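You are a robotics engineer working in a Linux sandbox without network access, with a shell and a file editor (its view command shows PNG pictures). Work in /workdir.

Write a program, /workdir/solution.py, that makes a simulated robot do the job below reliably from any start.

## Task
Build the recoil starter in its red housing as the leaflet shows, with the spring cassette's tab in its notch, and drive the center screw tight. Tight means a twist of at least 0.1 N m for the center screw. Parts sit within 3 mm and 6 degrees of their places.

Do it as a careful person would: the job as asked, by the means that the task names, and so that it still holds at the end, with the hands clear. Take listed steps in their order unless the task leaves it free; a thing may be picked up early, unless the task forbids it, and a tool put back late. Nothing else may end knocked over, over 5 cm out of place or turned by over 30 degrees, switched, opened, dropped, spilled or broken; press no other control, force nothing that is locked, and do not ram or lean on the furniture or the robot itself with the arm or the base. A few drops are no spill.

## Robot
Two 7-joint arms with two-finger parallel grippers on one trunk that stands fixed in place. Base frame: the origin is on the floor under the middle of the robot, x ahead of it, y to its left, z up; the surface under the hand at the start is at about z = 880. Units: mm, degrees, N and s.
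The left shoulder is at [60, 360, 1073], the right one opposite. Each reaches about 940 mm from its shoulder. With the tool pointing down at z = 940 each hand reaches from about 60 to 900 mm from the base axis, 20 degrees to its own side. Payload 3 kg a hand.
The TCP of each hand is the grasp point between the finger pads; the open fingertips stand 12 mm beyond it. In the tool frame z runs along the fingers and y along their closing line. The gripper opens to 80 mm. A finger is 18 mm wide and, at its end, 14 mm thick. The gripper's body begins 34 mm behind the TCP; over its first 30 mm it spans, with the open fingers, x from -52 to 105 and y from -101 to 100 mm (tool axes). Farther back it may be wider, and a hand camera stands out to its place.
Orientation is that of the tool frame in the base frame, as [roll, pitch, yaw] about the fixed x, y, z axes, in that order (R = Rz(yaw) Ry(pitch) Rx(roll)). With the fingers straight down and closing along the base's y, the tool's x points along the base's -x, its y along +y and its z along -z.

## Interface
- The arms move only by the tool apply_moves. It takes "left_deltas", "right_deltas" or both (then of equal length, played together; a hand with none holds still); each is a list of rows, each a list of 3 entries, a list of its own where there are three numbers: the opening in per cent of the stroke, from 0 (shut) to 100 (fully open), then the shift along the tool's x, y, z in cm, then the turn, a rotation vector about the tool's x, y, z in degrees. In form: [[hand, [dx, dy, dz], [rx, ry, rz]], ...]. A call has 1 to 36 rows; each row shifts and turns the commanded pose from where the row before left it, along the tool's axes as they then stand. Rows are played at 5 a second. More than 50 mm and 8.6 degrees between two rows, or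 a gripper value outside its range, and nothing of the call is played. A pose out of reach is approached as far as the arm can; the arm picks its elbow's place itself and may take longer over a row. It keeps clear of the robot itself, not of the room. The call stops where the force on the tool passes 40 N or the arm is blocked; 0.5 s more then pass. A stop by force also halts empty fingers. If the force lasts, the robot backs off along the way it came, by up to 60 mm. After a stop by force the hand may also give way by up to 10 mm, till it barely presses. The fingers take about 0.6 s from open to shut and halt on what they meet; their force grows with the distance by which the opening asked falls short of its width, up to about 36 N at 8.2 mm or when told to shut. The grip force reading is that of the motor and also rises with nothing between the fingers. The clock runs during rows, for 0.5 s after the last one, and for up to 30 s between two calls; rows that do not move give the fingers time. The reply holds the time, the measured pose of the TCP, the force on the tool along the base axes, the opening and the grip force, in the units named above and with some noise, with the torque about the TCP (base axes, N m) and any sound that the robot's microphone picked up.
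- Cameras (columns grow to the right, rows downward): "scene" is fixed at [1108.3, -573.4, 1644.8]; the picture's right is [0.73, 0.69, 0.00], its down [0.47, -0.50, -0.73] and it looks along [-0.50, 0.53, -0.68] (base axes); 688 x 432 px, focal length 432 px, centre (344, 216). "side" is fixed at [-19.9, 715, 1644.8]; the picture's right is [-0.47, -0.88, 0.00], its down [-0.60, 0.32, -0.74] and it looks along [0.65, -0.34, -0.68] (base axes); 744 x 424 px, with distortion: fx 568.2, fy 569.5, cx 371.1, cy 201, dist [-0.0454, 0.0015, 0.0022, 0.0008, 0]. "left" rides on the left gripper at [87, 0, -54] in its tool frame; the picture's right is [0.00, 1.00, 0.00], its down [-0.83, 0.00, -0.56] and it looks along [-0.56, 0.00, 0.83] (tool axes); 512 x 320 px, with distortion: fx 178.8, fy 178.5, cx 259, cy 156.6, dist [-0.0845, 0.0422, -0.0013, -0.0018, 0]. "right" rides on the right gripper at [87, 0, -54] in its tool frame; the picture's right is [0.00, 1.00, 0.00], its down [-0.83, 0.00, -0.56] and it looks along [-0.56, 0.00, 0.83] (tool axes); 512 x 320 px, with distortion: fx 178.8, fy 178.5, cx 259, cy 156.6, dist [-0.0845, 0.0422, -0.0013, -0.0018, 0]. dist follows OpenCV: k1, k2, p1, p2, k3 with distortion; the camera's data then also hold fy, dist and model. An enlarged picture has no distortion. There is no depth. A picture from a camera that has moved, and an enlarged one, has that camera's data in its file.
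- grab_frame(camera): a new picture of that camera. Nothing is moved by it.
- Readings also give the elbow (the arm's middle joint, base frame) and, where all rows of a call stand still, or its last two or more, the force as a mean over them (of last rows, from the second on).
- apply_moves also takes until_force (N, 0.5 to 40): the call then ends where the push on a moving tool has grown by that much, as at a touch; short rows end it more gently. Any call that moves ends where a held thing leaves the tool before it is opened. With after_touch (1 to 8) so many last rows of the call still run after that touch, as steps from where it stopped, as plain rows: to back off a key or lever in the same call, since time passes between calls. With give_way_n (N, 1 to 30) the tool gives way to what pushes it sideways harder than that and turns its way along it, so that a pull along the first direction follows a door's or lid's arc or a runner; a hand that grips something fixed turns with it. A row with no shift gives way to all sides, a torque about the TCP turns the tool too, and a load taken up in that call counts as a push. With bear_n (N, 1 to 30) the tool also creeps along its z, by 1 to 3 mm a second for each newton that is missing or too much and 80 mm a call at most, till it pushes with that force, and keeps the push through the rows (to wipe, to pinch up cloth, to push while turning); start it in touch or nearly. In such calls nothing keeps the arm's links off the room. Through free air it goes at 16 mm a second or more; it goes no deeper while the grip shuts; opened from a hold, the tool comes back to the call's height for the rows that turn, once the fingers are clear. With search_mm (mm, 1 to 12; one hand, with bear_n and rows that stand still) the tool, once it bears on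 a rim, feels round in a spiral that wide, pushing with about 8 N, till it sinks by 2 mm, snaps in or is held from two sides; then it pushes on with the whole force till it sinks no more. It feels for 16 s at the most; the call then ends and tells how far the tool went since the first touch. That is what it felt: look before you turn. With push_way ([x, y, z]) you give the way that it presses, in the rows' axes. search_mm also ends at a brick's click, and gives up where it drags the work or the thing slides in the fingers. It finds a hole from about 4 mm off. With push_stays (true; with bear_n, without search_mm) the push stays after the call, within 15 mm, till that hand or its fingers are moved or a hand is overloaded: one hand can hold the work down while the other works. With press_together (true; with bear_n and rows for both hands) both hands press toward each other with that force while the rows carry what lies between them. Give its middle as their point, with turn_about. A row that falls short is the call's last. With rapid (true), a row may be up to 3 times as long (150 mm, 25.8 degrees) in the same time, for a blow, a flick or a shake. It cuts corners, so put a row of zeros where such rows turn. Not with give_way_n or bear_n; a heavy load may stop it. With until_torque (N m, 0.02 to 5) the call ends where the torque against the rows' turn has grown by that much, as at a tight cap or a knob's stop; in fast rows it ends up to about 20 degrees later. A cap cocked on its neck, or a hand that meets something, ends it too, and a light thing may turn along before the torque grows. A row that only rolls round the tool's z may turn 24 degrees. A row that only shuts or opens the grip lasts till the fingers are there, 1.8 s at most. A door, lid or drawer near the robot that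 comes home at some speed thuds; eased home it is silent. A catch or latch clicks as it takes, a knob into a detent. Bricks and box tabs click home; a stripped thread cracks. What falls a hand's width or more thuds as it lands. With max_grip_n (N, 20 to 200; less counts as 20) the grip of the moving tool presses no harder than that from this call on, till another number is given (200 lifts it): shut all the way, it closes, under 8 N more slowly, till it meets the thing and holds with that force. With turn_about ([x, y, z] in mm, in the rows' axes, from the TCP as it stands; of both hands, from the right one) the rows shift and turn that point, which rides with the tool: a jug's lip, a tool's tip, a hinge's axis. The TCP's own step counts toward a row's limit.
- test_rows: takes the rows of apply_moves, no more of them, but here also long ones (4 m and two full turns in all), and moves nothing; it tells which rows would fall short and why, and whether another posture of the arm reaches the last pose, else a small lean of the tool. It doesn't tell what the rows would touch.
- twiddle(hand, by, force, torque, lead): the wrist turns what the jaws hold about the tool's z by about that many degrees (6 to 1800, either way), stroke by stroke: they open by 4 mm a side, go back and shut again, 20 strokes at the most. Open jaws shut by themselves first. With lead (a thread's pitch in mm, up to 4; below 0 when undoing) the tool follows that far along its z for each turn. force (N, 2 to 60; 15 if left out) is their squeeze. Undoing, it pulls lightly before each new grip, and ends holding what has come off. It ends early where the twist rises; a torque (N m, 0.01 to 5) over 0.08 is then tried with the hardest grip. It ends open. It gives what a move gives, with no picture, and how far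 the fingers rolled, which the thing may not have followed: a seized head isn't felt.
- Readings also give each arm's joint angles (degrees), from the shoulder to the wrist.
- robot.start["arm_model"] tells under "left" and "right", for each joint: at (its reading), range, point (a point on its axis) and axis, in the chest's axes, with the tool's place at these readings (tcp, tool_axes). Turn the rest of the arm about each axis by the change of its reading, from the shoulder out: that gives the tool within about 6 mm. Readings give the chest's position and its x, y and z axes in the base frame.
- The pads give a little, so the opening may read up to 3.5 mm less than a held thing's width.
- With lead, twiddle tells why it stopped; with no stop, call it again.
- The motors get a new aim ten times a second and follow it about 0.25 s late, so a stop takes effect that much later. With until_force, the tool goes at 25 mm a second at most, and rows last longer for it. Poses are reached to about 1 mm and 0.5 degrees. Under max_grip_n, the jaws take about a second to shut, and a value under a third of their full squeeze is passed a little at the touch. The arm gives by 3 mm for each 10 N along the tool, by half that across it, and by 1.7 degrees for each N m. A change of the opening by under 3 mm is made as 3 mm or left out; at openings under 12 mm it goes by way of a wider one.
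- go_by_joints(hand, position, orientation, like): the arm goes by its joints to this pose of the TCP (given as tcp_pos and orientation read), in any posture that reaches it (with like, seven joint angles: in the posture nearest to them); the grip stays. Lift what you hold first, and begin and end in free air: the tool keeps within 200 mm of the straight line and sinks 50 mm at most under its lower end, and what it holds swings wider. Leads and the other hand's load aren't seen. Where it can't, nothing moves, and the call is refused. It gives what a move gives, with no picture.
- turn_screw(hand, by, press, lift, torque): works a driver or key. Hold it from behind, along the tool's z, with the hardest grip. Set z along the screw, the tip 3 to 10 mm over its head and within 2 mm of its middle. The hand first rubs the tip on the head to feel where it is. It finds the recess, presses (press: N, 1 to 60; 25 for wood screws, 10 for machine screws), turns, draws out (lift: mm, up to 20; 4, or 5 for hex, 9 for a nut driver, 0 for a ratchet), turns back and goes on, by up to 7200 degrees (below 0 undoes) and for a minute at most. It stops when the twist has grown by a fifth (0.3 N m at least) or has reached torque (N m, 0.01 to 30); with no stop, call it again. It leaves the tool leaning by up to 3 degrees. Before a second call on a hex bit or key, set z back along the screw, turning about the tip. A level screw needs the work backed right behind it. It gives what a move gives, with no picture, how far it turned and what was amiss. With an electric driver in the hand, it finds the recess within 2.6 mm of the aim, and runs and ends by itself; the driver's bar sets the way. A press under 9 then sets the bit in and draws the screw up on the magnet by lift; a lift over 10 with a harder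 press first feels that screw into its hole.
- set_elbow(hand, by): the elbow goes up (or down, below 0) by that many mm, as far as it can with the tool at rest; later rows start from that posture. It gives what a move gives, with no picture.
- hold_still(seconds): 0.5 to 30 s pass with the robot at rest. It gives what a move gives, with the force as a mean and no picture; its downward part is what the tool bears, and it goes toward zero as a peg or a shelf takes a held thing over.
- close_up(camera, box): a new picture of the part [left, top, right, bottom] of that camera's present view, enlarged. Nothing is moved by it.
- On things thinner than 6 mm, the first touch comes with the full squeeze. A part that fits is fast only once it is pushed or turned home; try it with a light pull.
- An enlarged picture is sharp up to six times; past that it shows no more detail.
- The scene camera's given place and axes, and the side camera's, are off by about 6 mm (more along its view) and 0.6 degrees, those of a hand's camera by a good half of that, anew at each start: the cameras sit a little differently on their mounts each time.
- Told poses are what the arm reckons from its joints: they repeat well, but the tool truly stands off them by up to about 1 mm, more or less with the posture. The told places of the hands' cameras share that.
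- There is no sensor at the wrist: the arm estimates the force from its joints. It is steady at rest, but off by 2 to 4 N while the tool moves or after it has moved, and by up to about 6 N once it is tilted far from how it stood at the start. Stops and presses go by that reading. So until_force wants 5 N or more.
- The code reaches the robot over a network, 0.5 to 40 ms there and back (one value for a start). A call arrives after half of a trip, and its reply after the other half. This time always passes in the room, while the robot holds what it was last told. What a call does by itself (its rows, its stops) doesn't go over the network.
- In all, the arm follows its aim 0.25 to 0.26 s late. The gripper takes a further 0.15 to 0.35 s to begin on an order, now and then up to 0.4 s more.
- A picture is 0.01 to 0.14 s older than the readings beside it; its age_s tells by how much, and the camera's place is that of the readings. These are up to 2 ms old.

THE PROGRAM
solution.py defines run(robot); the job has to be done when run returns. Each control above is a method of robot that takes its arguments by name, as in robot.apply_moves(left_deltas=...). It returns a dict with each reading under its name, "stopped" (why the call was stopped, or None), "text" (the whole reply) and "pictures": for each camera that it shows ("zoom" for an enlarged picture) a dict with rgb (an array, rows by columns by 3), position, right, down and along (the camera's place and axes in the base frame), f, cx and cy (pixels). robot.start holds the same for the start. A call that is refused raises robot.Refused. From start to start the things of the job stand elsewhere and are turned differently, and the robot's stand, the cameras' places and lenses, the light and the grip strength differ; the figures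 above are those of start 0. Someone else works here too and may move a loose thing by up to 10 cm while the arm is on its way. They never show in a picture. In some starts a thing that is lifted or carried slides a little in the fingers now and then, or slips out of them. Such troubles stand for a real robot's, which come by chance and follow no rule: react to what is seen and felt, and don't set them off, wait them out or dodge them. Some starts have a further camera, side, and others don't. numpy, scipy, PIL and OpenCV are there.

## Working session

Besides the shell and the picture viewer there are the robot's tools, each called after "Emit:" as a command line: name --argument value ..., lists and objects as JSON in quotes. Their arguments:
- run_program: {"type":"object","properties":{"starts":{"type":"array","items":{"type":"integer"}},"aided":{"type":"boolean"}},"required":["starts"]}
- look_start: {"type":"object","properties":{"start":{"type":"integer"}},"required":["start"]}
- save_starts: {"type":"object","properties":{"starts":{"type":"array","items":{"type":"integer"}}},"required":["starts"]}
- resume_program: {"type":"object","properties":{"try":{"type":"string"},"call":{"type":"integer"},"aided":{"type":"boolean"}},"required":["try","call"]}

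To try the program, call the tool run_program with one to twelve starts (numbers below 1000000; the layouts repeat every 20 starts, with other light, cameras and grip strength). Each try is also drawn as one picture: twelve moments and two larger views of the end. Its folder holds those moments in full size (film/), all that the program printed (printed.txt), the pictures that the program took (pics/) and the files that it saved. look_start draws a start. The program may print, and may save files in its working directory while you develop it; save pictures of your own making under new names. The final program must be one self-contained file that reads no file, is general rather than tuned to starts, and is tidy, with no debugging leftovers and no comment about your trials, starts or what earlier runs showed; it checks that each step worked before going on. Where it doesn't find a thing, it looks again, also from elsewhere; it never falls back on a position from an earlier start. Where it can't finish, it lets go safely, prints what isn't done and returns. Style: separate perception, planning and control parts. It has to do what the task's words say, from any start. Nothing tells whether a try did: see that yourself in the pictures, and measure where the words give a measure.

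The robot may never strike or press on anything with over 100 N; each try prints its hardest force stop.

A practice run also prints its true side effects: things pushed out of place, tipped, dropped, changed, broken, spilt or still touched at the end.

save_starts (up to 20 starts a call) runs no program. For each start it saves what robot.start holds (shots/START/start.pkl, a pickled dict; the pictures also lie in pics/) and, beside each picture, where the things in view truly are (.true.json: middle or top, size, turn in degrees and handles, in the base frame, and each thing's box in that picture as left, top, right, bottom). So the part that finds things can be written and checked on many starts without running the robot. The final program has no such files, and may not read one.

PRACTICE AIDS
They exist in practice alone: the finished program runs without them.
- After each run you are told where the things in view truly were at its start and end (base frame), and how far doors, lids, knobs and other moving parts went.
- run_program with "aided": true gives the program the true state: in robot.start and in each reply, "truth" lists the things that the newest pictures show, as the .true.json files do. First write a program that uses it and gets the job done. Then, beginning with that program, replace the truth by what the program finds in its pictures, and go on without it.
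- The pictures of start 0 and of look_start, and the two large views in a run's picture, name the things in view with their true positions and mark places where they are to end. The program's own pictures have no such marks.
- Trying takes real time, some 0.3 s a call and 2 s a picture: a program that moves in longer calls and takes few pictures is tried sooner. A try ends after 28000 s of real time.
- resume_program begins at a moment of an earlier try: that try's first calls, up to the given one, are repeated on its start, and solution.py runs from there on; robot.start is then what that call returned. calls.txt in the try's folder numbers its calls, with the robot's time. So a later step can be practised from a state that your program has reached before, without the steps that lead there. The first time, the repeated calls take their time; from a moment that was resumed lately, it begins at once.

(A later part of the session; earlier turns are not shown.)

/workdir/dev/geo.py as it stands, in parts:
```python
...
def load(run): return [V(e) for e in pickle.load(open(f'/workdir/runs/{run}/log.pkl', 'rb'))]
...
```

View /tmp/m.png

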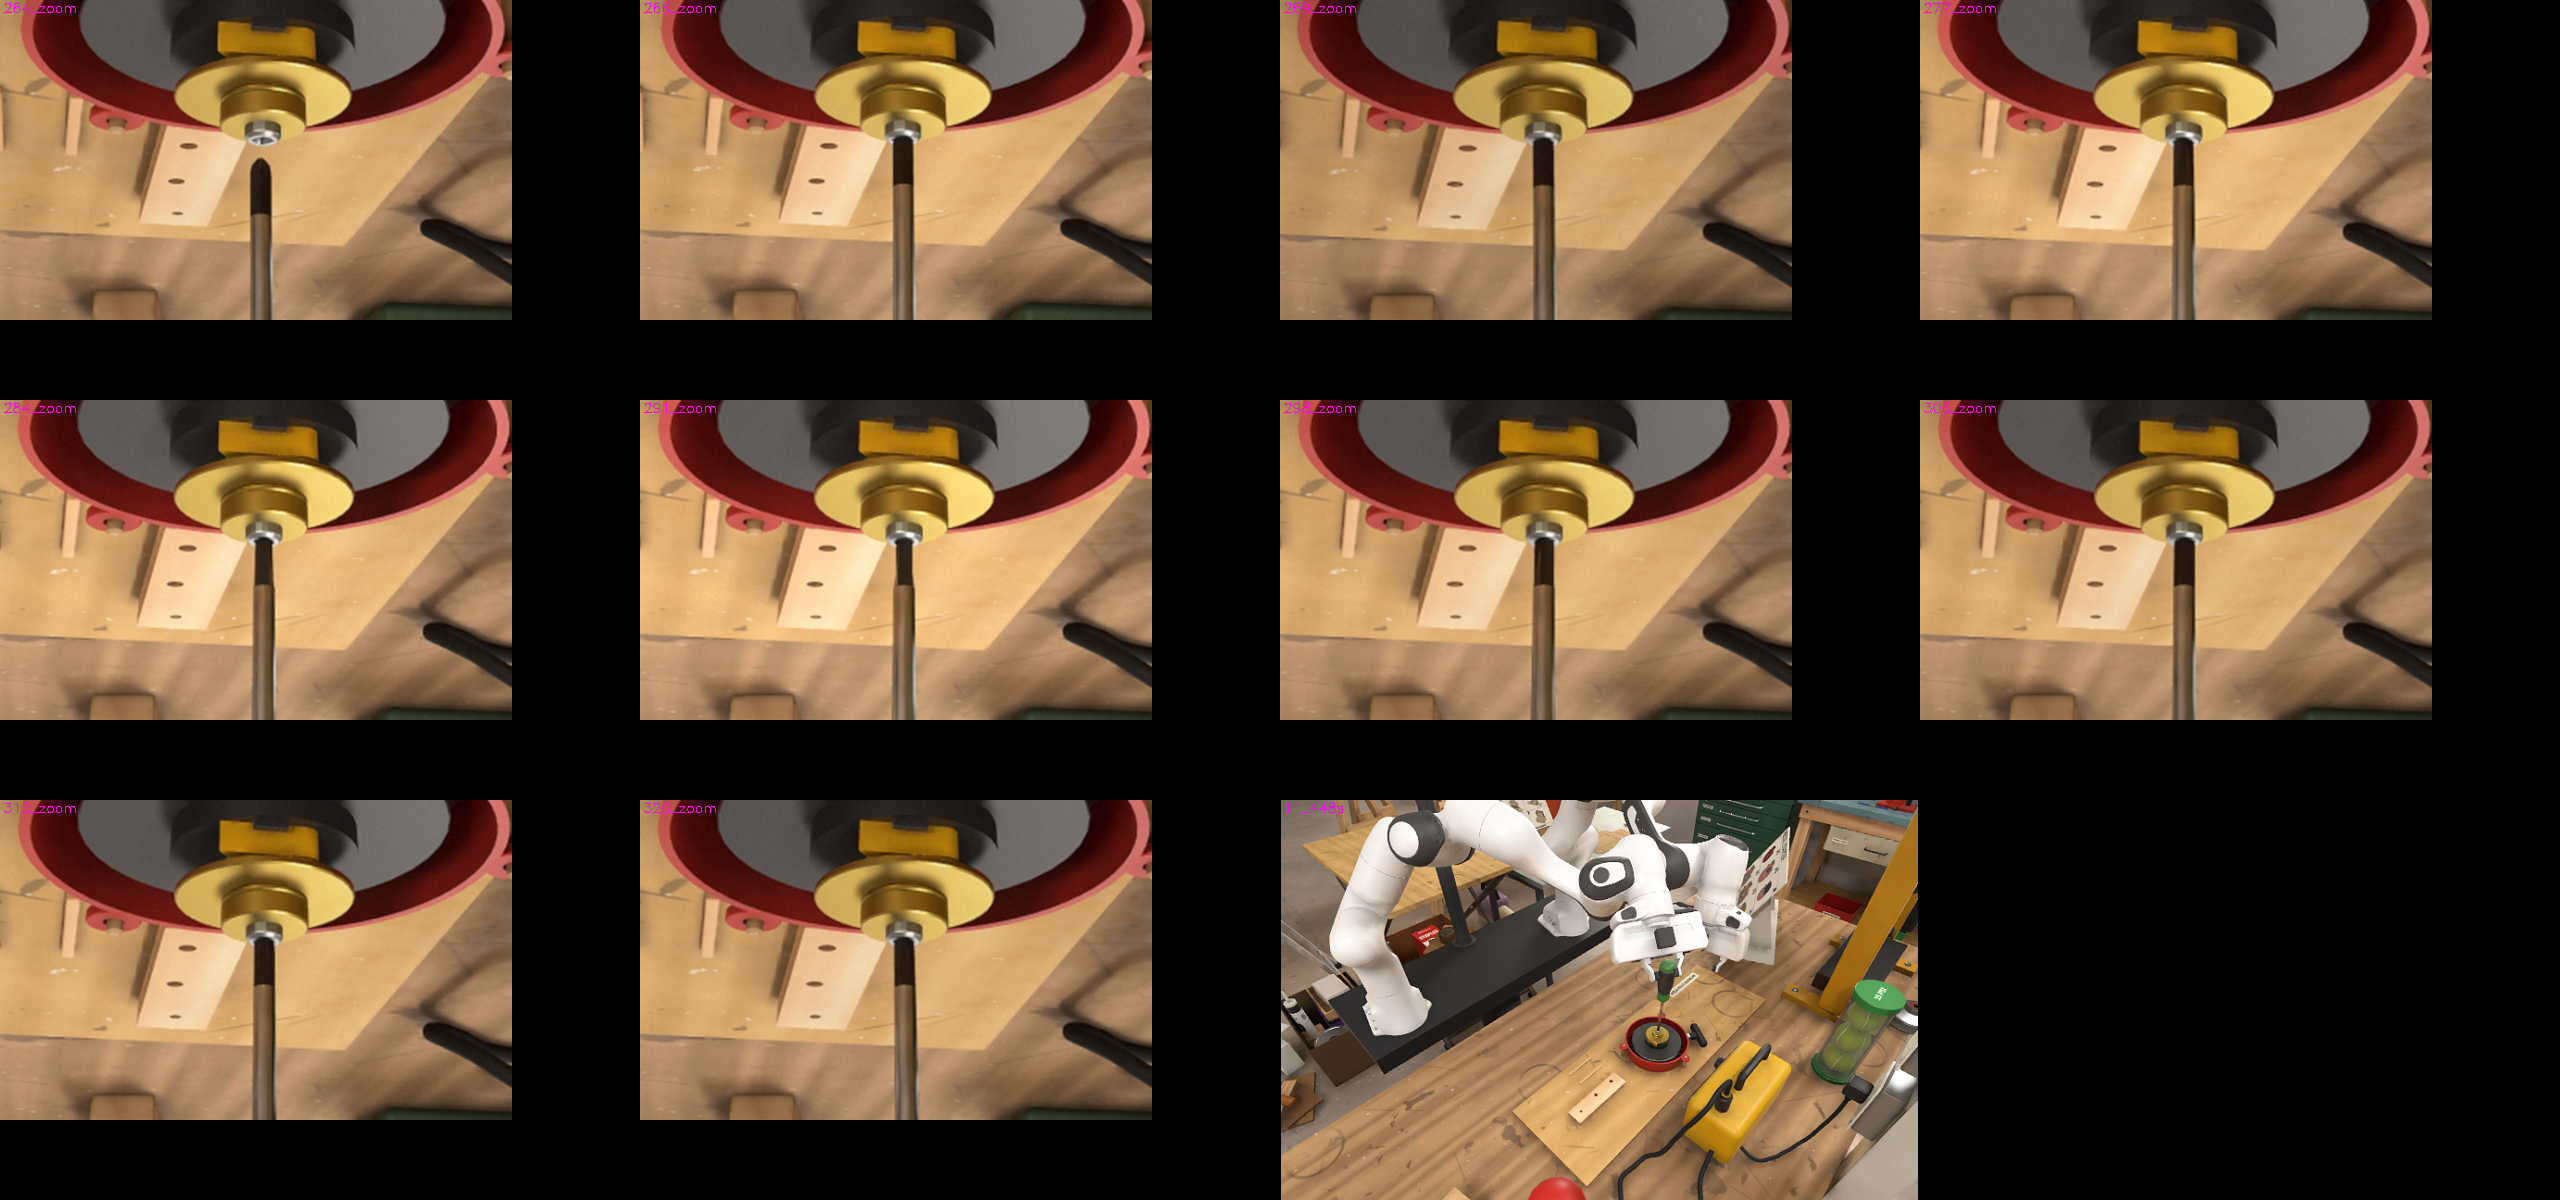

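```bash
cd /workdir; python3 - <<'EOF'
import pickle
L=pickle.load(open('runs/012_start0/log.pkl','rb'))
print(L[0]['read']); print({k:v for k,v in L[0]['pic'].items() if k!='rgb'}); print(L[0]['last'].keys())
L=pickle.load(open('runs/008_start0/log.pkl','rb'))
print(L[0]['read'])
EOF
cat dev/g3.py; cat runs/012_start0/pics/264_zoom.json; ls runs/012_start0/pics | tail -5; du -sh runs; df -h /workdir | tail -1
```

```text
{'stopped': None, 'text': '5.62 times; it has an f, cx and cy of its own', '5.62 times; it has an f, cx and cy of its own': '', 'truth': [{'name': 'rope reel', 'centre': [768.0, -19.0, 917.0], 'size': [116.0, 116.0, 26.0], 'yaw': -90.0, 'tilt': 0, 'foot_top_z': [904.0, 930.0]}, {'name': 'starter pawl', 'centre': [770.0, -38.0, 927.0], 'size': [9.0, 30.0, 17.0], 'yaw': -90.0, 'tilt': 0, 'foot_top_z': [919.0, 936.0]}, {'name': 'starter pawl', 'centre': [765.0, -1.0, 927.0], 'size': [9.0, 30.0, 17.0], 'yaw': 90.0, 'tilt': 0, 'foot_top_z': [919.0, 936.0]}, {'name': 'friction plate', 'centre': [768.0, -20.0, 943.0], 'size': [54.0, 54.0, 11.0], 'yaw': 117.0, 'tilt': 0, 'foot_top_z': [937.0, 948.0]}, {'name': 'center screw', 'centre': [768.0, -20.0, 943.0], 'size': [11.0, 11.0, 18.0], 'yaw': -86.0, 'tilt': 0, 'foot_top_z': [934.0, 952.0]}, {'name': 'cross screwdriver', 'centre': [768.0, -23.0, 1060.0], 'size': [204.0, 34.0, 31.0], 'yaw': -92.0, 'tilt': 87, 'foot_top_z': [958.0, 1163.0], 'handles': [[768.0, -20.0, 1117.0]]}, {'name': 'starter housing', 'centre': [777.0, -1.0, 915.0], 'size': [200.0, 169.0, 52.0], 'yaw': -90.0, 'tilt': 0, 'foot_top_z': [889.0, 941.0]}, {'name': 'starter job board', 'centre': [768.0, -20.0, 903.0], 'size': [690.0, 224.0, 47.0], 'yaw': -90.0, 'tilt': 0, 'foot_top_z': [880.0, 927.0]}, {'name': 'tire inflator pressure dial', 'centre':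 [922.0, 5.0, 940.0], 'handles': [[919.0, 5.0, 940.0]], 'moves': 'turns', 'axis': [1.0, 0.0, 0.0], 'pivot': [932.0, 5.0, 940.0], 'now': 0.0, 'shut_open': [0.0, 120.0]}, {'name': 'tire inflator start button', 'centre': [929.0, -50.0, 928.0], 'handles': [[925.0, -50.0, 928.0]], 'moves': 'slides', 'axis': [1.0, 0.0, 0.0], 'now': -0.0, 'shut_open': [0.0, 4.0]}, {'name': 'tire inflator air chuck', 'centre': [990.0, -130.0, 1022.0], 'size': [25.0, 25.0, 36.0], 'yaw': -90.0, 'tilt': 0, 'foot_top_z': [1004.0, 1040.0]}, {'name': 'tire inflator', 'centre': [988.0, -50.0, 961.0], 'size': [220.0, 113.0, 163.0], 'yaw': -90.0, 'tilt': 0, 'foot_top_z': [880.0, 1043.0], 'handles': [[990.0, -20.0, 1035.0]]}, {'name': 'tennis ball', 'centre': [1100.0, 220.0, 1059.0], 'size': [67.0, 67.0, 67.0], 'yaw': -170.0, 'tilt': 0, 'foot_top_z': [1026.0, 1093.0]}, {'name': 'tennis ball', 'centre': [1100.0, 220.0, 992.0], 'size': [67.0, 67.0, 67.0], 'yaw': 140.0, 'tilt': 0, 'foot_top_z': [959.0, 1026.0]}, {'name': 'tire inflator hose', 'centre': [991.0, -254.0, 942.0], 'corners': [[918.0, -318.0, 889.0], [1009.0, -372.0, 885.0], [1064.0, -271.0, 884.0], [990.0, -130.0, 1046.0]], 'top_z': 1090.0}, {'name': 'ball pressurizer', 'centre': [1100.0, 240.0, 989.0], 'size': [130.0, 90.0, 218.0], 'yaw': 90.0, 'tilt': 0, 'foot_top_z': [880.0, 1098.0]}]}
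{'position': array([ 716.3,  272.5, 1056.5]), 'right': array([0.9841, 0.1776, 0.0039]), 'down': array([ 0.1137, -0.6472,  0.7538]), 'along': array([ 0.1364, -0.7414, -0.6571]), 'f': 1004.7, 'cx': 260.7, 'cy': -257.0, 'age_s': 0.108}
dict_keys(['stopped', 'text', 'time_s', 'left_tcp_pos', 'left_orientation', 'left_force', 'left_moment', 'left_opening', 'left_finger_force', 'left_joint angles', 'left_elbow', 'right_tcp_pos', 'right_orientation', 'right_force', 'right_moment', 'right_opening', 'right_finger_force', 'right_joint angles', 'right_elbow', "right joints allow a turn about the tool's z of", 'chest position', 'chest axes', 'truth'])
{'stopped': None, 'text': '5.65 times; it has an f, cx and cy of its own', '5.65 times; it has an f, cx and cy of its own': '', 'truth': [{'name': 'rope reel', 'centre': [768.0, -19.0, 917.0], 'size': [116.0, 116.0, 26.0], 'yaw': -90.0, 'tilt': 0, 'foot_top_z': [904.0, 930.0]}, {'name': 'starter pawl', 'centre': [771.0, -38.0, 927.0], 'size': [9.0, 30.0, 17.0], 'yaw': -90.0, 'tilt': 0, 'foot_top_z': [919.0, 936.0]}, {'name': 'starter pawl', 'centre': [766.0, -1.0, 927.0], 'size': [9.0, 30.0, 17.0], 'yaw': 90.0, 'tilt': 0, 'foot_top_z': [919.0, 936.0]}, {'name': 'friction collar', 'centre': [768.0, -19.0, 932.0], 'size': [23.0, 23.0, 10.0], 'yaw': -77.0, 'tilt': 0, 'foot_top_z': [927.0, 936.0]}, {'name': 'friction plate', 'centre': [768.0, -20.0, 943.0], 'size': [54.0, 54.0, 11.0], 'yaw': -76.0, 'tilt': 0, 'foot_top_z': [937.0, 948.0]}, {'name': 'center screw', 'centre': [768.0, -270.0, 902.0], 'size': [11.0, 11.0, 18.0], 'yaw': -90.0, 'tilt': 0, 'foot_top_z': [893.0, 911.0]}, {'name': 'cross screwdriver', 'centre': [694.0, -248.0, 904.0], 'size': [204.0, 34.0, 31.0], 'yaw': -90.0, 'tilt': 0, 'foot_top_z': [889.0, 920.0], 'handles': [[694.0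, -191.0, 904.0]]}, {'name': 'tire inflator hose', 'centre': [991.0, -254.0, 942.0], 'corners': [[918.0, -318.0, 889.0], [1009.0, -372.0, 885.0], [1064.0, -271.0, 884.0], [990.0, -130.0, 1046.0]], 'top_z': 1090.0}, {'name': 'starter job board', 'centre': [768.0, -20.0, 903.0], 'size': [690.0, 224.0, 47.0], 'yaw': -90.0, 'tilt': 0, 'foot_top_z': [880.0, 927.0]}, {'name': 'starter housing', 'centre': [777.0, -1.0, 915.0], 'size': [200.0, 169.0, 52.0], 'yaw': -90.0, 'tilt': 0, 'foot_top_z': [889.0, 941.0]}, {'name': 'tire inflator start button', 'centre': [929.0, -50.0, 928.0], 'handles': [[925.0, -50.0, 928.0]], 'moves': 'slides', 'axis': [1.0, 0.0, 0.0], 'now': -0.0, 'shut_open': [0.0, 4.0]}, {'name': 'tire inflator air chuck', 'centre': [990.0, -130.0, 1022.0], 'size': [25.0, 25.0, 36.0], 'yaw': -90.0, 'tilt': 0, 'foot_top_z': [1004.0, 1040.0]}, {'name': 'tire inflator', 'centre': [988.0, -50.0, 961.0], 'size': [220.0, 113.0, 163.0], 'yaw': -90.0, 'tilt': 0, 'foot_top_z': [880.0, 1043.0], 'handles': [[990.0, -20.0, 1035.0]]}, {'name': 'tire inflator pressure dial', 'centre': [922.0, 5.0, 940.0], 'handles': [[919.0, 5.0, 940.0]], 'moves': 'turns', 'axis': [1.0, 0.0, 0.0], 'pivot': [932.0, 5.0, 940.0], 'now': 0.0, 'shut_open': [0.0, 120.0]}, {'name': 'maple block', 'centre': [770.0, -590.0, 915.0], 'size': [120.0, 45.0, 70.0], 'yaw': 100.0, 'tilt': 0, 'foot_top_z': [880.0, 950.0]}, {'name': 'spanners drawer', 'centre': [580.0, -480.0, 670.0], 'handles': [[374.0, -480.0, 688.0]], 'moves': 'slides', 'axis': [-1.0, 0.0, 0.0], 'now': 0.0, 'shut_open': [0.0, 352.0]}]}
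import sys; sys.path.insert(0,'dev')
from geo import *
L=load('004_start0'); cal=pickle.load(open('dev/cal0.pkl','rb'))
F=[v for v in L if v.tag=="finger"]; F13=F[13]
G0=np.array([8.7, 9.2,9.2, 10.3,10.3, 8.0,8.0, 14.0,14.2,14.0,14.2, -5.6,-5.6, 9.2, 9.2])
def fingers(o,g):
    out=[]
    for k,sg in enumerate((-1,1)):
        y=lambda d: sg*(o/2+d)
        out+=[seg((g[0],y(g[1+k]),-5.6),(g[0],y(g[13+k]),8.5),12), seg((7.5,y(1.5),g[3+k]),(7.5,y(13),g[3+k]),12),
              seg((g[0],y(g[5+k]),-5.8),(-g[0],y(g[5+k]),-5.8),10), seg((-g[0],y(.5),-5.6),(-g[0],y(7),-5.6),8),
              seg((g[0],y(g[7+2*k]),-5.6),(g[0],y(g[8+2*k]),8.5),8), seg((g[0],y(1),-5.6),(g[0],y(7.5),-5.6),6)]
    return cat(*out)
def tool(v,PT,c): P,T=PT; return v.ptool(P,c),v.ptool(P+.1*T,c)
o=least_squares(lambda c:np.r_[F[13].ptool(np.array([[8.7,-9.2,-5.6],[8.7,9.2,-5.6],[8.7,0,3.2],[0,0,-5.6]]),c).ravel()-[160,235,359,236,259,140.5,258,289],F[7].ptool(np.array([8.7,-49.2,-5.6]),c)-[114,239],F[8].ptool(np.array([8.7,49.2,-5.6]),c)-[408,243],c[3:]*5],np.zeros(6));print(o.x,o.fun)
cR=o.x; F=[v for v in F if v.open>5]
cL=cal['left']+[.6,0,.5,0,0,0]
for h,c in (('left',cL),('right',cR)):
    x=fit([v for v in F if v.hand==h],lambda v,x:tool(v,fingers(v.open,G0),x),c,[8,5,3],prior=lambda x:x[3:]/.35);print(x)
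    cal[h]=x
VS=F+[v for v in L if v.tag=='cassette']
def model(v,x):
    c=x[:6] if v.hand=='left' else x[6:12]
    if v.tag=='finger': return tool(v,fingers(v.open,x[15:]),c)
    return world(v,cat(circle(x[12:14],25,x[14],30),circle(x[12:14],10,x[14],10)),c)
x=fit(F,model,np.r_[cal['left'],cal['right'],788.15,271.1,899.5,G0],[4,3,2,2],prior=lambda x:np.r_[x[3:6]/.3,x[9:12]/.3,(x[15:]-G0)*.5,(x[12:15]-[788,271,899])],show='pics/a.png')
print(x[:6],x[6:12],x[15:])
cal=dict(left=x[:6],right=x[6:12]); pickle.dump(cal,open('dev/cal0.pkl','wb'))
for v in L:
    if v.tag=='cassette': print(fit([v],lambda v,x:world(v,cat(circle(x,25,x[2],60),circle(x,10,x[2],20)),cal['left']),[788.15,271.1,899.5],[5,3,2,2]))
{"position": [716.3, 272.5, 1056.5], "right": [0.9841, 0.1776, 0.0039], "down": [0.1137, -0.6472, 0.7538], "along": [0.1364, -0.7414, -0.6571], "f": 1004.7, "cx": 260.7, "cy": -257.0, "age_s": 0.108}317_left.png
319_left.json
319_left.png
320_zoom.json
320_zoom.png
185M	runs
/dev/vda        252G  1.7G   80G   3% /
```

```bash
mkdir -p /workdir/dev/src; cd /workdir; cat > dev/c1.py <<'EOF'
import pickle
import numpy as np
from scipy.spatial.transform import Rotation as Rot
np.set_printoptions(suppress=True, linewidth=200, precision=1)
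UP = np.array([0., 0., 1.])
def turn(axis, degrees): return Rot.from_rotvec(np.asarray(axis, float) * degrees, degrees=True).as_matrix()
def pose(position, rotation=np.eye(3)):
    T = np.eye(4); T[:3, :3], T[:3, 3] = rotation, position
    return T
def shifted(T, d): return pose(T[:3, 3] + d, T[:3, :3])
def down(yaw=0., lean=0.): return turn(UP, yaw) @ np.diag([-1., 1., -1.]) @ turn([0, 1, 0], -lean)
def heading(a): return np.array([np.cos(np.radians(a)), np.sin(np.radians(a)), 0.])
def angle_between(A, B): return np.degrees(Rot.from_matrix(A[:3, :3].T @ B[:3, :3]).magnitude())
MP = np.array([86.6, 0, -53.6]); _a = np.arcsin(0.5628)
MA = np.array([[0, 1, 0], [-np.cos(_a), 0, -np.sin(_a)], [-np.sin(_a), 0, np.cos(_a)]]).T
LOG = []
class Body:
    def __init__(self, robot): self.robot, self.reading = robot, robot.start
    def call(self, control, **arguments):
        self.reading = getattr(self.robot, control)(**arguments)
        extra = [l for l in self.reading['text'].split('\n') if not l.startswith(('left_', 'right_', 'chest', 'time_s', 'left joints', 'right joints'))]
        if extra: print('   !', self.reading['time_s'], extra)
        return self.reading
class Arm:
    def __init__(self, body, side):
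        self.body, self.side = body, side
        self.aim, self.gap = self.pose, self.read('opening')
    def read(self, name): return self.body.reading[f'{self.side}_{name}']
    @property
    def pose(self): return pose(self.read('tcp_pos'), Rot.from_euler('xyz', self.read('orientation'), degrees=True).as_matrix())
    def rows(self, start, end, step, swing):
        d = end[:3, 3] - start[:3, 3]
        rv = Rot.from_matrix(start[:3, :3].T @ end[:3, :3]).as_rotvec(degrees=True)
        n = max(1, int(np.ceil(max(np.linalg.norm(d) / step, np.linalg.norm(rv) / swing))))
        return [[min(100., self.gap / .8), ((start[:3, :3] @ turn(rv, i / n)).T @ d / n / 10).tolist(), (rv / n).tolist()] for i in range(n)]
    def move(self, *poses, step=40., swing=8., **options):
        rows = [row for a, b in zip((self.aim,) + poses, poses) for row in self.rows(a, b, step, swing)]
        for k in range(0, len(rows), 36):
            stopped = self.body.call('apply_moves', **{self.side + '_deltas': rows[k:k + 36]}, **options)['stopped']
            if stopped: break
        self.aim = poses[-1]
        if stopped or np.linalg.norm(self.pose[:3, 3] - self.aim[:3, 3]) > 5 or angle_between(self.pose, self.aim) > 2: self.aim = self.pose
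        return stopped
    def settle(self, T):
        if self.move(T, step=15): return
        for _ in range(5):
            e = (T - self.pose)[:3, 3] * [1, 1, 0]
            if np.linalg.norm(e) < .3: break
            c = shifted(self.aim, .7 * e)
            if self.move(shifted(c, 3 * UP), c): return
    def grip(self, gap):
        self.gap = gap; self.move(self.aim, self.aim); return self.read('opening')
    def look(self, point, radius, tag, box=None):
        T = self.pose; d = ((np.asarray(point, float) - T[:3, 3]) @ T[:3, :3] - MP) @ MA
        x = d[:2] / d[2]; r2 = x @ x; u, v = np.array([259, 156.6]) + 178.8 * x * (1 - .0845 * r2 + .0422 * r2 * r2)
        w = np.clip(radius / d[2] * 178.8 * np.sqrt(1 + x[1] ** 2), 26.7, 159.9)
        u, v = np.clip(u, w * 1.6, 512 - w * 1.6), np.clip(v, w, 320 - w)
        r = self.body.robot.close_up(camera=self.side, box=box or [int(u - w * 1.6), int(v - w), int(u + w * 1.6), int(v + w)])
        self.truth = r.get('truth', [])
        LOG.append(dict(pic=r['pictures']['zoom'], hand=self.side, tag=tag, P=point, truth=[t for t in self.truth if 'tire' not in t['name'] and 'size' in t], last={k: v for k, v in self.body.reading.items() if k not in ('pictures', 'truth', 'text')}))
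        return self.truth
def at(point, R, tool): return pose(np.asarray(point, float) - R @ tool, R)
def tell(arm, name, near):
    c = [t for t in arm.truth if name in t['name']]
    if not c:
        c = [t for t in arm.body.robot.grab_frame(camera=arm.side)['truth'] if name in t['name']] or [t for t in arm.body.robot.grab_frame(camera='scene')['truth'] if name in t['name']]
    return min(c, key=lambda t: np.linalg.norm(np.array(t['centre']) - near)) if c else None
def short(t): return t and (t['centre'], t['yaw'], t['tilt'])
def carry(arm, name, c0, y0, src, yaw0, dst, yaw1, lean, width, high, radius, views):
    c0, src, dst = np.array(c0, float), np.array(src, float), np.array(dst, float); tip = np.array([0, 0, 12.])
    for attempt in range(3):
        for k in range(3):
            G = at(src, down(yaw0, lean), tip); arm.gap = width + 14
            A = arm.aim; top = max(high + 10, A[2, 3]); mid = np.degrees(np.arctan2(-A[0, 1], A[1, 1]))
            arm.move(shifted(A, UP * (top - A[2, 3])), pose([*(A[:2, 3] + G[:2, 3]) / 2, top], down((mid + yaw0) / 2, lean)), shifted(G, UP * (high + 10 - G[2, 3])))
            arm.look(src, radius + 45, name + ' high')
            arm.settle(shifted(G, UP * 30)); arm.look(src + UP * 4, radius, name + ' before')
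            t = tell(arm, name, c0)
            if t is None or t['tilt'] > 5: print('GIVE UP', name, short(t)); return False
            d = np.array(t['centre']) - c0; dy = (t['yaw'] - y0 + 180) % 360 - 180 if name in ('cassette', 'reel', 'pawl') else 0
            if np.linalg.norm(d) < 1.5 and abs(dy) < 2: break
            print('MOVED', name, d, dy, 'time', arm.body.reading['time_s'])
            src = c0 + d + turn(UP, dy) @ (src - c0); c0 = c0 + d; y0 += dy; yaw0 += dy
        arm.move(shifted(arm.aim, -30 * UP), step=5, until_force=8)
        arm.look(src + UP * 4, radius, name + ' around')
        o = arm.grip(0); arm.look(src + UP * 4, radius, name + ' shut')
        P = at(dst, down(yaw1, lean), tip); H = shifted(P, UP * (high - P[2, 3]))
        L = shifted(G, UP * (high - G[2, 3]))
        s = arm.move(shifted(arm.aim, 16 * UP), step=4) or arm.move(L, step=15) or arm.move(pose((L[:3, 3] + H[:3, 3]) / 2, down((yaw0 + yaw1) / 2, lean)), H, step=25)
        if not s: arm.settle(H)
        if s or arm.read('opening') < o - 3:
            print('LOST', name, 'grip', o, arm.read('opening'), 'tcp', arm.pose[:3, 3], 'from', G[:3, 3])
            arm.body.call('hold_still', seconds=1.); arm.look(arm.pose[:3, 3] * [1, 1, 0] + 895 * UP, 80, name + ' lost')
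            t = tell(arm, name, arm.pose[:3, 3]); print('   lies', short(t))
            if t: d = np.array(t['centre']) - c0; src = src + d * [1, 1, 0]; c0 = c0 + d * [1, 1, 0]
            continue
        T = arm.pose; arm.look(T[:3, 3] + T[:3, 2] * 11, radius, name + ' held')
        t = tell(arm, name, T[:3, 3])
        expect = T[:3, 3] + turn(UP, yaw1 - yaw0) @ (c0 - G[:3, 3])
        print(name, 'grip', o, arm.read('opening'), 'held off', np.array(t['centre']) - expect, 'yaw', t['yaw'], 'tilt', t['tilt'])
        arm.look(dst + 5 * UP, max(radius, 25), name + ' over'); arm.look([768, -20, 922], 80, name + ' rim')
        arm.move(shifted(arm.aim, UP * (P[2, 3] - 1.5 - high)), step=3, until_force=7)
        arm.look(dst + 4 * UP, radius, name + ' in')
        print('   seat', (arm.pose - P)[:3, 3], arm.read('force'))
        if name == 'center': return True
        arm.grip(width + 8); arm.move(H, step=10)
        for i, (yaw, ln, back, z) in enumerate(views):
            arm.gap = 60; arm.move(pose([768, -20, z] - heading(yaw) * back, down(yaw, ln)))
            arm.look([768, -20, dst[2] + 5], 40, name + ' after')
        print('   placed', short(tell(arm, name, dst)))
        return True
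    return False
def job(robot):
    body = Body(robot); L, R = Arm(body, 'left'), Arm(body, 'right'); post = np.array([768, -20, 930.])
    print('side' in robot.start['pictures'])
    for arm, s in ((L, 1), (R, -1)):
        arm.gap = 76; arm.move(pose([540, 240 * s, 1060], down(0, -30)))
        T = arm.pose
        for k in (-1, 1): arm.look(T[:3, 3] + T[:3, 1] * 44 * k + T[:3, 2] * 2, 16, 'finger')
        arm.grip(18); arm.look(T[:3, 3] + T[:3, 2] * 2, 17, 'finger')
        arm.gap = 80; arm.move(pose([720, 170 * s - 20, 1060], down(0, -10)))
        for box in ([0, 0, 512, 320], [20, 70, 276, 230], [236, 70, 492, 230], [128, 70, 384, 230]): arm.look(post, 0, 'survey', box)
        for yaw, ln, back, z in ((-28 * s - 50, 10, 25, 985), (-28 * s + 50, 10, 25, 985), (-28 * s, 0, 30, 975)):
            arm.move(at([768, -20, z] - heading(yaw) * back, turn(heading(-28 * s - 90), 6) @ down(yaw, 0), np.zeros(3)))
            arm.look([768, -20, 918], 85, 'housing'); arm.look([768, -20, 938], 14, 'post'); arm.look([768, -20, 896], 40, 'ring')
        arm.move(pose([660, 230 * s, 1030], down(0)))
    VL = [(-75, 8, 30, 985), (-28, 0, 35, 970)]; VR = [(75, 0, 10, 980), (25, 0, 10, 975)]
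    if not carry(L, 'cassette', [785, 268, 894], -35, [788.1, 270.9, 893.5], 27, [768, -20, 897.5], -28, 4, 56, 966, 40, VL): return
    if not carry(L, 'reel', [768, 162, 902], -70, [768, 162, 904], -8, [768, -19.6, 918], -28, 5, 57, 976, 36, VL): return
    L.move(shifted(L.aim, UP * 30), pose([620, 230, 1040], down(0)))
    if not carry(R, 'collar', [838, -210, 894], -90, [838, -210, 893], 10, [768, -19.6, 930], 25, 0, 23, 966, 16, VR): return
    mid = heading(-10) * 10.7
    if not carry(R, 'pawl', [772, -172, 902], -90, np.array([762.4, -172, 904.5]) + mid, 80, np.array([760, -38.3, 929.5]) + mid, 80, 0, 30.4, 970, 20, VR): return
    if not carry(R, 'pawl', [772, -220, 902], -90, np.array([762.4, -220, 904.5]) + mid, -100, np.array([776, -1.0, 929.5]) - mid, 80, 0, 30.4, 970, 20, VR): return
    if not carry(R, 'plate', [840, -300, 894], -90, [840, -300, 893], 10, [768, -19.6, 941], 25, 0, 26, 968, 29, VR): return
    if not carry(R, 'center', [768, -270, 902], -90, [768, -270, 903.2], 10, [768, -19.6, 950.2], 25, 0, 10, 984, 14, VR): return
    body.call('twiddle', hand='right', by=2600, lead=1., force=15); R.aim, R.gap = R.pose, R.read('opening')
    R.look([768, -20, 952], 14, 'twiddled'); print(short(tell(R, 'center', post)), R.pose[:3, 3])
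    R.move(shifted(R.aim, 20 * UP)); R.move(pose([764, -30, 975], down(60))); R.look([768, -20, 952], 14, 'twiddled')
    R.gap = 54; R.move(pose([694, -180, 1000], down(90, -10))); R.look([694, -245, 902], 110, 'driver high')
    t = tell(R, 'driver', [694, -248, 904]); c = np.array(t['centre']); y = t['yaw'] + 180
    print('driver', short(t))
    G = pose(c + heading(y) * 68 + 4.5 * UP, down(y, -40)); R.settle(shifted(G, 35 * UP)); R.look(c + heading(y) * 20, 100, 'driver before'); R.look(c - heading(y) * 95 - 8 * UP, 15, 'driver tip')
    t = tell(R, 'driver', c)
    if np.linalg.norm(t['centre'] - c) > 2: print('MOVED driver', short(t)); return
    R.move(shifted(R.aim, -35 * UP), step=5, until_force=8); o = R.grip(0); R.look(c - heading(y) * 95 - 8 * UP, 15, 'driver tip shut')
    s = R.move(shifted(G, 20 * UP), step=4) or R.move(shifted(G, 90 * UP), pose([694, -160, 1150], down(90, 47)), pose([769, -23, 1131], down(90, 47)), step=15, swing=5)
    print('driver grip', o, R.read('opening'), R.pose[:3, 3], short(tell(R, 'driver', c)))
    if s: R.look(R.pose[:3, 3] * [1, 1, 0] + 895 * UP, 150, 'lost'); print('LOST driver', short(tell(R, 'driver', c))); return
    L.gap = 80
    for az, dist, z, ln in ((150, 120, 1060, 0), (130, 150, 1030, 10), (100, 150, 1030, 10), (70, 150, 1030, 15)):
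        L.move(pose(np.array([768, -20, z]) + heading(az) * dist, down(az - 180, ln))); L.look([768, -20, 962], 28, 'bit')
    print('driver', short(tell(L, 'driver', c)))
    s = R.move(pose([694, -160, 1150], down(90, 47)), shifted(G, 90 * UP), shifted(G, 20 * UP), step=15, swing=5) or R.move(G, step=3, until_force=6)
    R.grip(50); R.move(shifted(G, 60 * UP)); R.look(c, 100, 'driver after'); print('driver back', s, short(tell(R, 'driver', c)))
def run(robot):
    try: job(robot)
    finally: pickle.dump(LOG, open('log.pkl', 'wb'))
EOF
cp dev/c1.py solution.py
```

```text
(no output)
```

Emit:
run_program --starts '[1,3]' --aided true

```text
start 1: the program crashed; ended at 240 s after 270 calls; force stops 0; side effects: wj rs screw is still touched; picture: runs/013_start1/film.png
truly, at the start (base frame, mm): spring cassette middle [785.0, 268.0, 894.0], turned -35.0 degrees; rope reel middle [768.0, 162.0, 902.0], turned -70.0 degrees; starter pawl middle [772.0, -172.0, 902.0], turned -90.0 degrees; starter pawl middle [772.0, -220.0, 902.0], turned -90.0 degrees; friction collar middle [838.0, -210.0, 894.0], turned -90.0 degrees; friction plate middle [840.0, -300.0, 894.0], turned -90.0 degrees; starter housing middle [777.0, -1.0, 915.0], turned -90.0 degrees; starter job board middle [768.0, -20.0, 903.0], turned -90.0 degrees; tire inflator pressure dial middle [922.0, 5.0, 940.0], turned to 0.0 degrees (shut 0.0, open 120.0); cross screwdriver middle [694.0, -248.0, 904.0], turned -90.0 degrees; tire inflator start button middle [929.0, -50.0, 928.0], slid to -0.0 (shut 0.0, open 4.0); tire inflator middle [988.0, -50.0, 961.0], turned -90.0 degrees; tire inflator air chuck middle [990.0, -130.0, 1022.0], turned -90.0 degrees; ball pressurizer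 cap middle [1100.0, 220.0, 1107.0], turned 90.0 degrees; maple block middle [770.0, -590.0, 915.0], turned 100.0 degrees
truly, at the end (base frame, mm): spring cassette middle [763.0, -20.0, 899.0], turned -90.0 degrees; rope reel middle [768.0, -20.0, 917.0], turned -90.0 degrees; starter pawl middle [770.0, -38.0, 927.0], turned -89.0 degrees; starter pawl middle [765.0, -1.0, 927.0], turned 90.0 degrees; friction collar middle [768.0, -20.0, 932.0], turned -75.0 degrees; friction plate middle [768.0, -19.0, 943.0], turned -75.0 degrees; center screw middle [768.0, -20.0, 949.0], turned -75.0 degrees; starter housing middle [777.0, -1.0, 915.0], turned -90.0 degrees; starter job board middle [768.0, -20.0, 903.0], turned -90.0 degrees; tire inflator pressure dial middle [922.0, 5.0, 940.0], turned to 0.0 degrees (shut 0.0, open 120.0); tire inflator start button middle [929.0, -50.0, 928.0], slid to -0.0 (shut 0.0, open 4.0); tire inflator middle [988.0, -50.0, 961.0], turned -90.0 degrees; cross screwdriver middle [694.0, -248.0, 904.0], turned -90.0 degrees; tire inflator air chuck middle [990.0, -130.0, 1022.0], turned -90.0 degrees; tire inflator hose middle [991.0, -254.0, 942.0]; locks drawer middle [579.0, 0.0, 670.0], slid to 0.0 (shut 0.0, open 352.0)
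truly, parts that move: tire inflator pressure dial turns from 0 (shut) to 120 (open) degrees: 0 at the start, 0 to 0 on the way, 0 at the end; tire inflator start button slides from 0 (shut) to 4 (open) mm: -0 at the start, -0 to -0 on the way, -0 at the end; locks drawer slides from 0 (shut) to 352 (open) mm: 0 at the start, 0 to 0 on the way, 0 at the end
True
cassette grip 55.2 55.2 held off [-1.1 -0.8 -0.7] yaw -90.0 tilt 0
   seat [-0.1 -0.5  1.8] [-0.8, -1.1, 4.0]
   placed ([763.0, -20.0, 899.0], -90.0, 0)
   ! 70.6 ['stopped in row 3 (left hand): the held thing left the tool; the commanded pose is now the measured one']
LOST reel grip 57.6 47.6 tcp [766.8 162.1 975.8] from [767.  162.1 916. ]
   lies ([768.0, 164.0, 902.0], -71.0, 0)
reel grip 57.6 57.6 held off [ 0.4  0.4 -0. ] yaw -91.0 tilt 0
   seat [-0.2  0.4  1.1] [1.7, -0.9, 5.8]
   placed ([768.0, -19.0, 917.0], -91.0, 0)
collar grip 21.6 21.6 held off [0.4 0.8 0.4] yaw -75.0 tilt 0
   ! 124.2 ["stopped in row 8 (right hand): the force on the tool changed by as much as was asked; the commanded pose now lies on the row's line, as far along as the tool got"]
   seat [-0.5 -0.2  7.9] [-0.1, 0.4, 0.9]
   placed ([768.0, -19.0, 932.0], -75.0, 0)
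pawl grip 28.8 28.8 held off [0.5 0.1 0.1] yaw -90.0 tilt 0
   seat [ 0.1 -0.  -0.2] [-0.9, -0.1, 3.1]
   placed ([771.0, -38.0, 927.0], -90.0, 0)
pawl grip 28.8 28.8 held off [-1.2  0.2  0.7] yaw 90.0 tilt 0
   seat [-0.2 -0.2 -0.2] [0.5, 0.8, 3.2]
   placed ([765.0, -1.0, 927.0], 90.0, 0)
plate grip 25.2 25.2 held off [ 0.2 -0.4  1. ] yaw -75.0 tilt 0
   seat [ 0.2  0.  -0.4] [-1.2, 0.5, 3.9]
   placed ([768.0, -19.0, 943.0], -75.0, 0)
center grip 9.6 9.6 held off [ 0.2 -0.4 -0.5] yaw -75.0 tilt 0
   seat [-0.2  0.   0.3] [-0.8, 0.5, 4.0]
Traceback (most recent call last):
  File "solution.py", line 157, in run
    try: job(robot)
         ~~~^^^^^^^
  File "solution.py", line 137, in job
    body.call('twiddle', hand='right', by=2600, lead=1., force=15); R.aim, R.gap = R.pose, R.read('opening')
    ~~~~~~~~~^^^^^^^^^^^^^^^^^^^^^^^^^^^^^^^^^^^^^^^^^^^^^^^^^^^^^
  File "solution.py", line 20, in call
    self.reading = getattr(self.robot, control)(**arguments)
                   ~~~~~~~~~~~~~~~~~~~~~~~~~~~~^^^^^^^^^^^^^
Refused: 2600 is not a number from -1800 to 1800

start 3: the program ran to its end; ended at 160 s after 178 calls; force stops 0; side effects: none; picture: runs/013_start3/film.png
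truly, at the start (base frame, mm): spring cassette middle [785.0, 268.0, 894.0], turned -35.0 degrees; rope reel middle [768.0, 162.0, 902.0], turned -70.0 degrees; starter pawl middle [772.0, -172.0, 902.0], turned -90.0 degrees; starter pawl middle [772.0, -220.0, 902.0], turned -90.0 degrees; friction collar middle [838.0, -210.0, 894.0], turned -90.0 degrees; friction plate middle [840.0, -300.0, 894.0], turned -90.0 degrees; cross screwdriver middle [694.0, -248.0, 904.0], turned -90.0 degrees; starter housing middle [777.0, -1.0, 915.0], turned -90.0 degrees; starter job board middle [768.0, -20.0, 903.0], turned -90.0 degrees; tire inflator pressure dial middle [922.0, 5.0, 940.0], turned to 0.0 degrees (shut 0.0, open 120.0)
truly, at the end (base frame, mm): spring cassette middle [764.0, -20.0, 899.0], turned -93.0 degrees; rope reel middle [768.0, -19.0, 917.0], turned -90.0 degrees; starter pawl middle [771.0, -38.0, 927.0], turned -90.0 degrees; starter pawl middle [755.0, -117.0, 894.0], turned 176.0 degrees; friction collar middle [769.0, -20.0, 932.0], turned -89.0 degrees; friction plate middle [840.0, -300.0, 894.0], turned -90.0 degrees; center screw middle [768.0, -270.0, 902.0], turned -90.0 degrees; starter job board middle [768.0, -20.0, 903.0], turned -90.0 degrees; starter housing middle [777.0, -1.0, 915.0], turned -90.0 degrees; cross screwdriver middle [694.0, -248.0, 904.0], turned -90.0 degrees; tire inflator start button middle [929.0, -50.0, 928.0], slid to -0.0 (shut 0.0, open 4.0); tire inflator pressure dial middle [922.0, 5.0, 940.0], turned to 0.0 degrees (shut 0.0, open 120.0); tire inflator middle [988.0, -50.0, 961.0], turned -90.0 degrees; tire inflator air chuck middle [990.0, -130.0, 1022.0], turned -90.0 degrees; tire inflator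 hose middle [991.0, -254.0, 942.0]; locks drawer middle [579.0, 0.0, 670.0], slid to 0.0 (shut 0.0, open 352.0)
truly, parts that move: tire inflator pressure dial turns from 0 (shut) to 120 (open) degrees: 0 at the start, 0 to 0 on the way, 0 at the end; locks drawer slides from 0 (shut) to 352 (open) mm: 0 at the start, 0 to 0 on the way, 0 at the end; tire inflator start button slides from 0 (shut) to 4 (open) mm: -0 at the start, -0 to -0 on the way, -0 at the end; measuring drawer slides from 0 (shut) to 352 (open) mm: 0 at the start, 0 to 0 on the way, 0 at the end; bronze bushing slides from 0 (shut) to 17 (open) mm: 0 at the start, 0 to 0 on the way, 0 at the end
True
cassette grip 54.9 54.9 held off [-0.7 -1.  -0. ] yaw -92.0 tilt 0
   seat [0.2 0.1 1.5] [-0.7, 0.0, 5.1]
   placed ([764.0, -20.0, 899.0], -93.0, 0)
reel grip 57.6 57.6 held off [-0.4 -0.3 -1.2] yaw -90.0 tilt 0
   seat [-0.4  0.3  1.5] [0.5, -1.8, 3.5]
   placed ([768.0, -19.0, 917.0], -90.0, 0)
collar grip 21.3 21.3 held off [ 1.2 -0.4  1.3] yaw -78.0 tilt 2
   ! 107.9 ["stopped in row 9 (right hand): the force on the tool changed by as much as was asked; the commanded pose now lies on the row's line, as far along as the tool got"]
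   seat [0.4 0.5 3.7] [-0.9, 0.7, 0.9]
   placed ([768.0, -20.0, 932.0], -89.0, 0)
pawl grip 28.9 28.9 held off [1.5 0.5 1.2] yaw -90.0 tilt 1
   ! 131.8 ["stopped in row 10 (right hand): the force on the tool changed by as much as was asked; the commanded pose now lies on the row's line, as far along as the tool got"]
   seat [-0.2  0.2  6.1] [0.0, -0.9, 0.8]
   placed ([771.0, -38.0, 927.0], -90.0, 0)
   ! 153.9 ['stopped in row 10 (right hand): the held thing left the tool; the commanded pose is now the measured one']
LOST pawl grip 28.9 0.0 tcp [ 769.9 -137.6  969.7] from [ 772.9 -221.9  916.5]
   lies ([755.0, -117.0, 894.0], 176.0, 90)
GIVE UP pawl ([755.0, -117.0, 894.0], 176.0, 90)
```

```bash
cd /workdir; sed -i "s/body.call('twiddle', hand='right', by=2600, lead=1., force=15);/body.call('twiddle', hand='right', by=1440, lead=1., force=15); body.call('twiddle', hand='right', by=1200, lead=1., force=15);/" dev/c1.py
python3 - <<'EOF'
s=open('/workdir/dev/c1.py').read()
s=s.replace("if extra: print('   !', self.reading['time_s'], extra)","if extra: print('   !', self.reading['time_s'], [e[:75] for e in extra])")
s=s.replace("print('   seat', (arm.pose - P)[:3, 3], arm.read('force'))","print('   seat', (arm.pose - P)[2, 3].round(1), end=' ')")
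s=s.replace("print('GIVE UP', name, short(t)); return False","print('GIVE UP', name, short(t)); return name in ('pawl', 'collar')")
open('/workdir/dev/c1.py','w').write(s)
EOF
cp dev/c1.py solution.py
```

```text
(no output)
```

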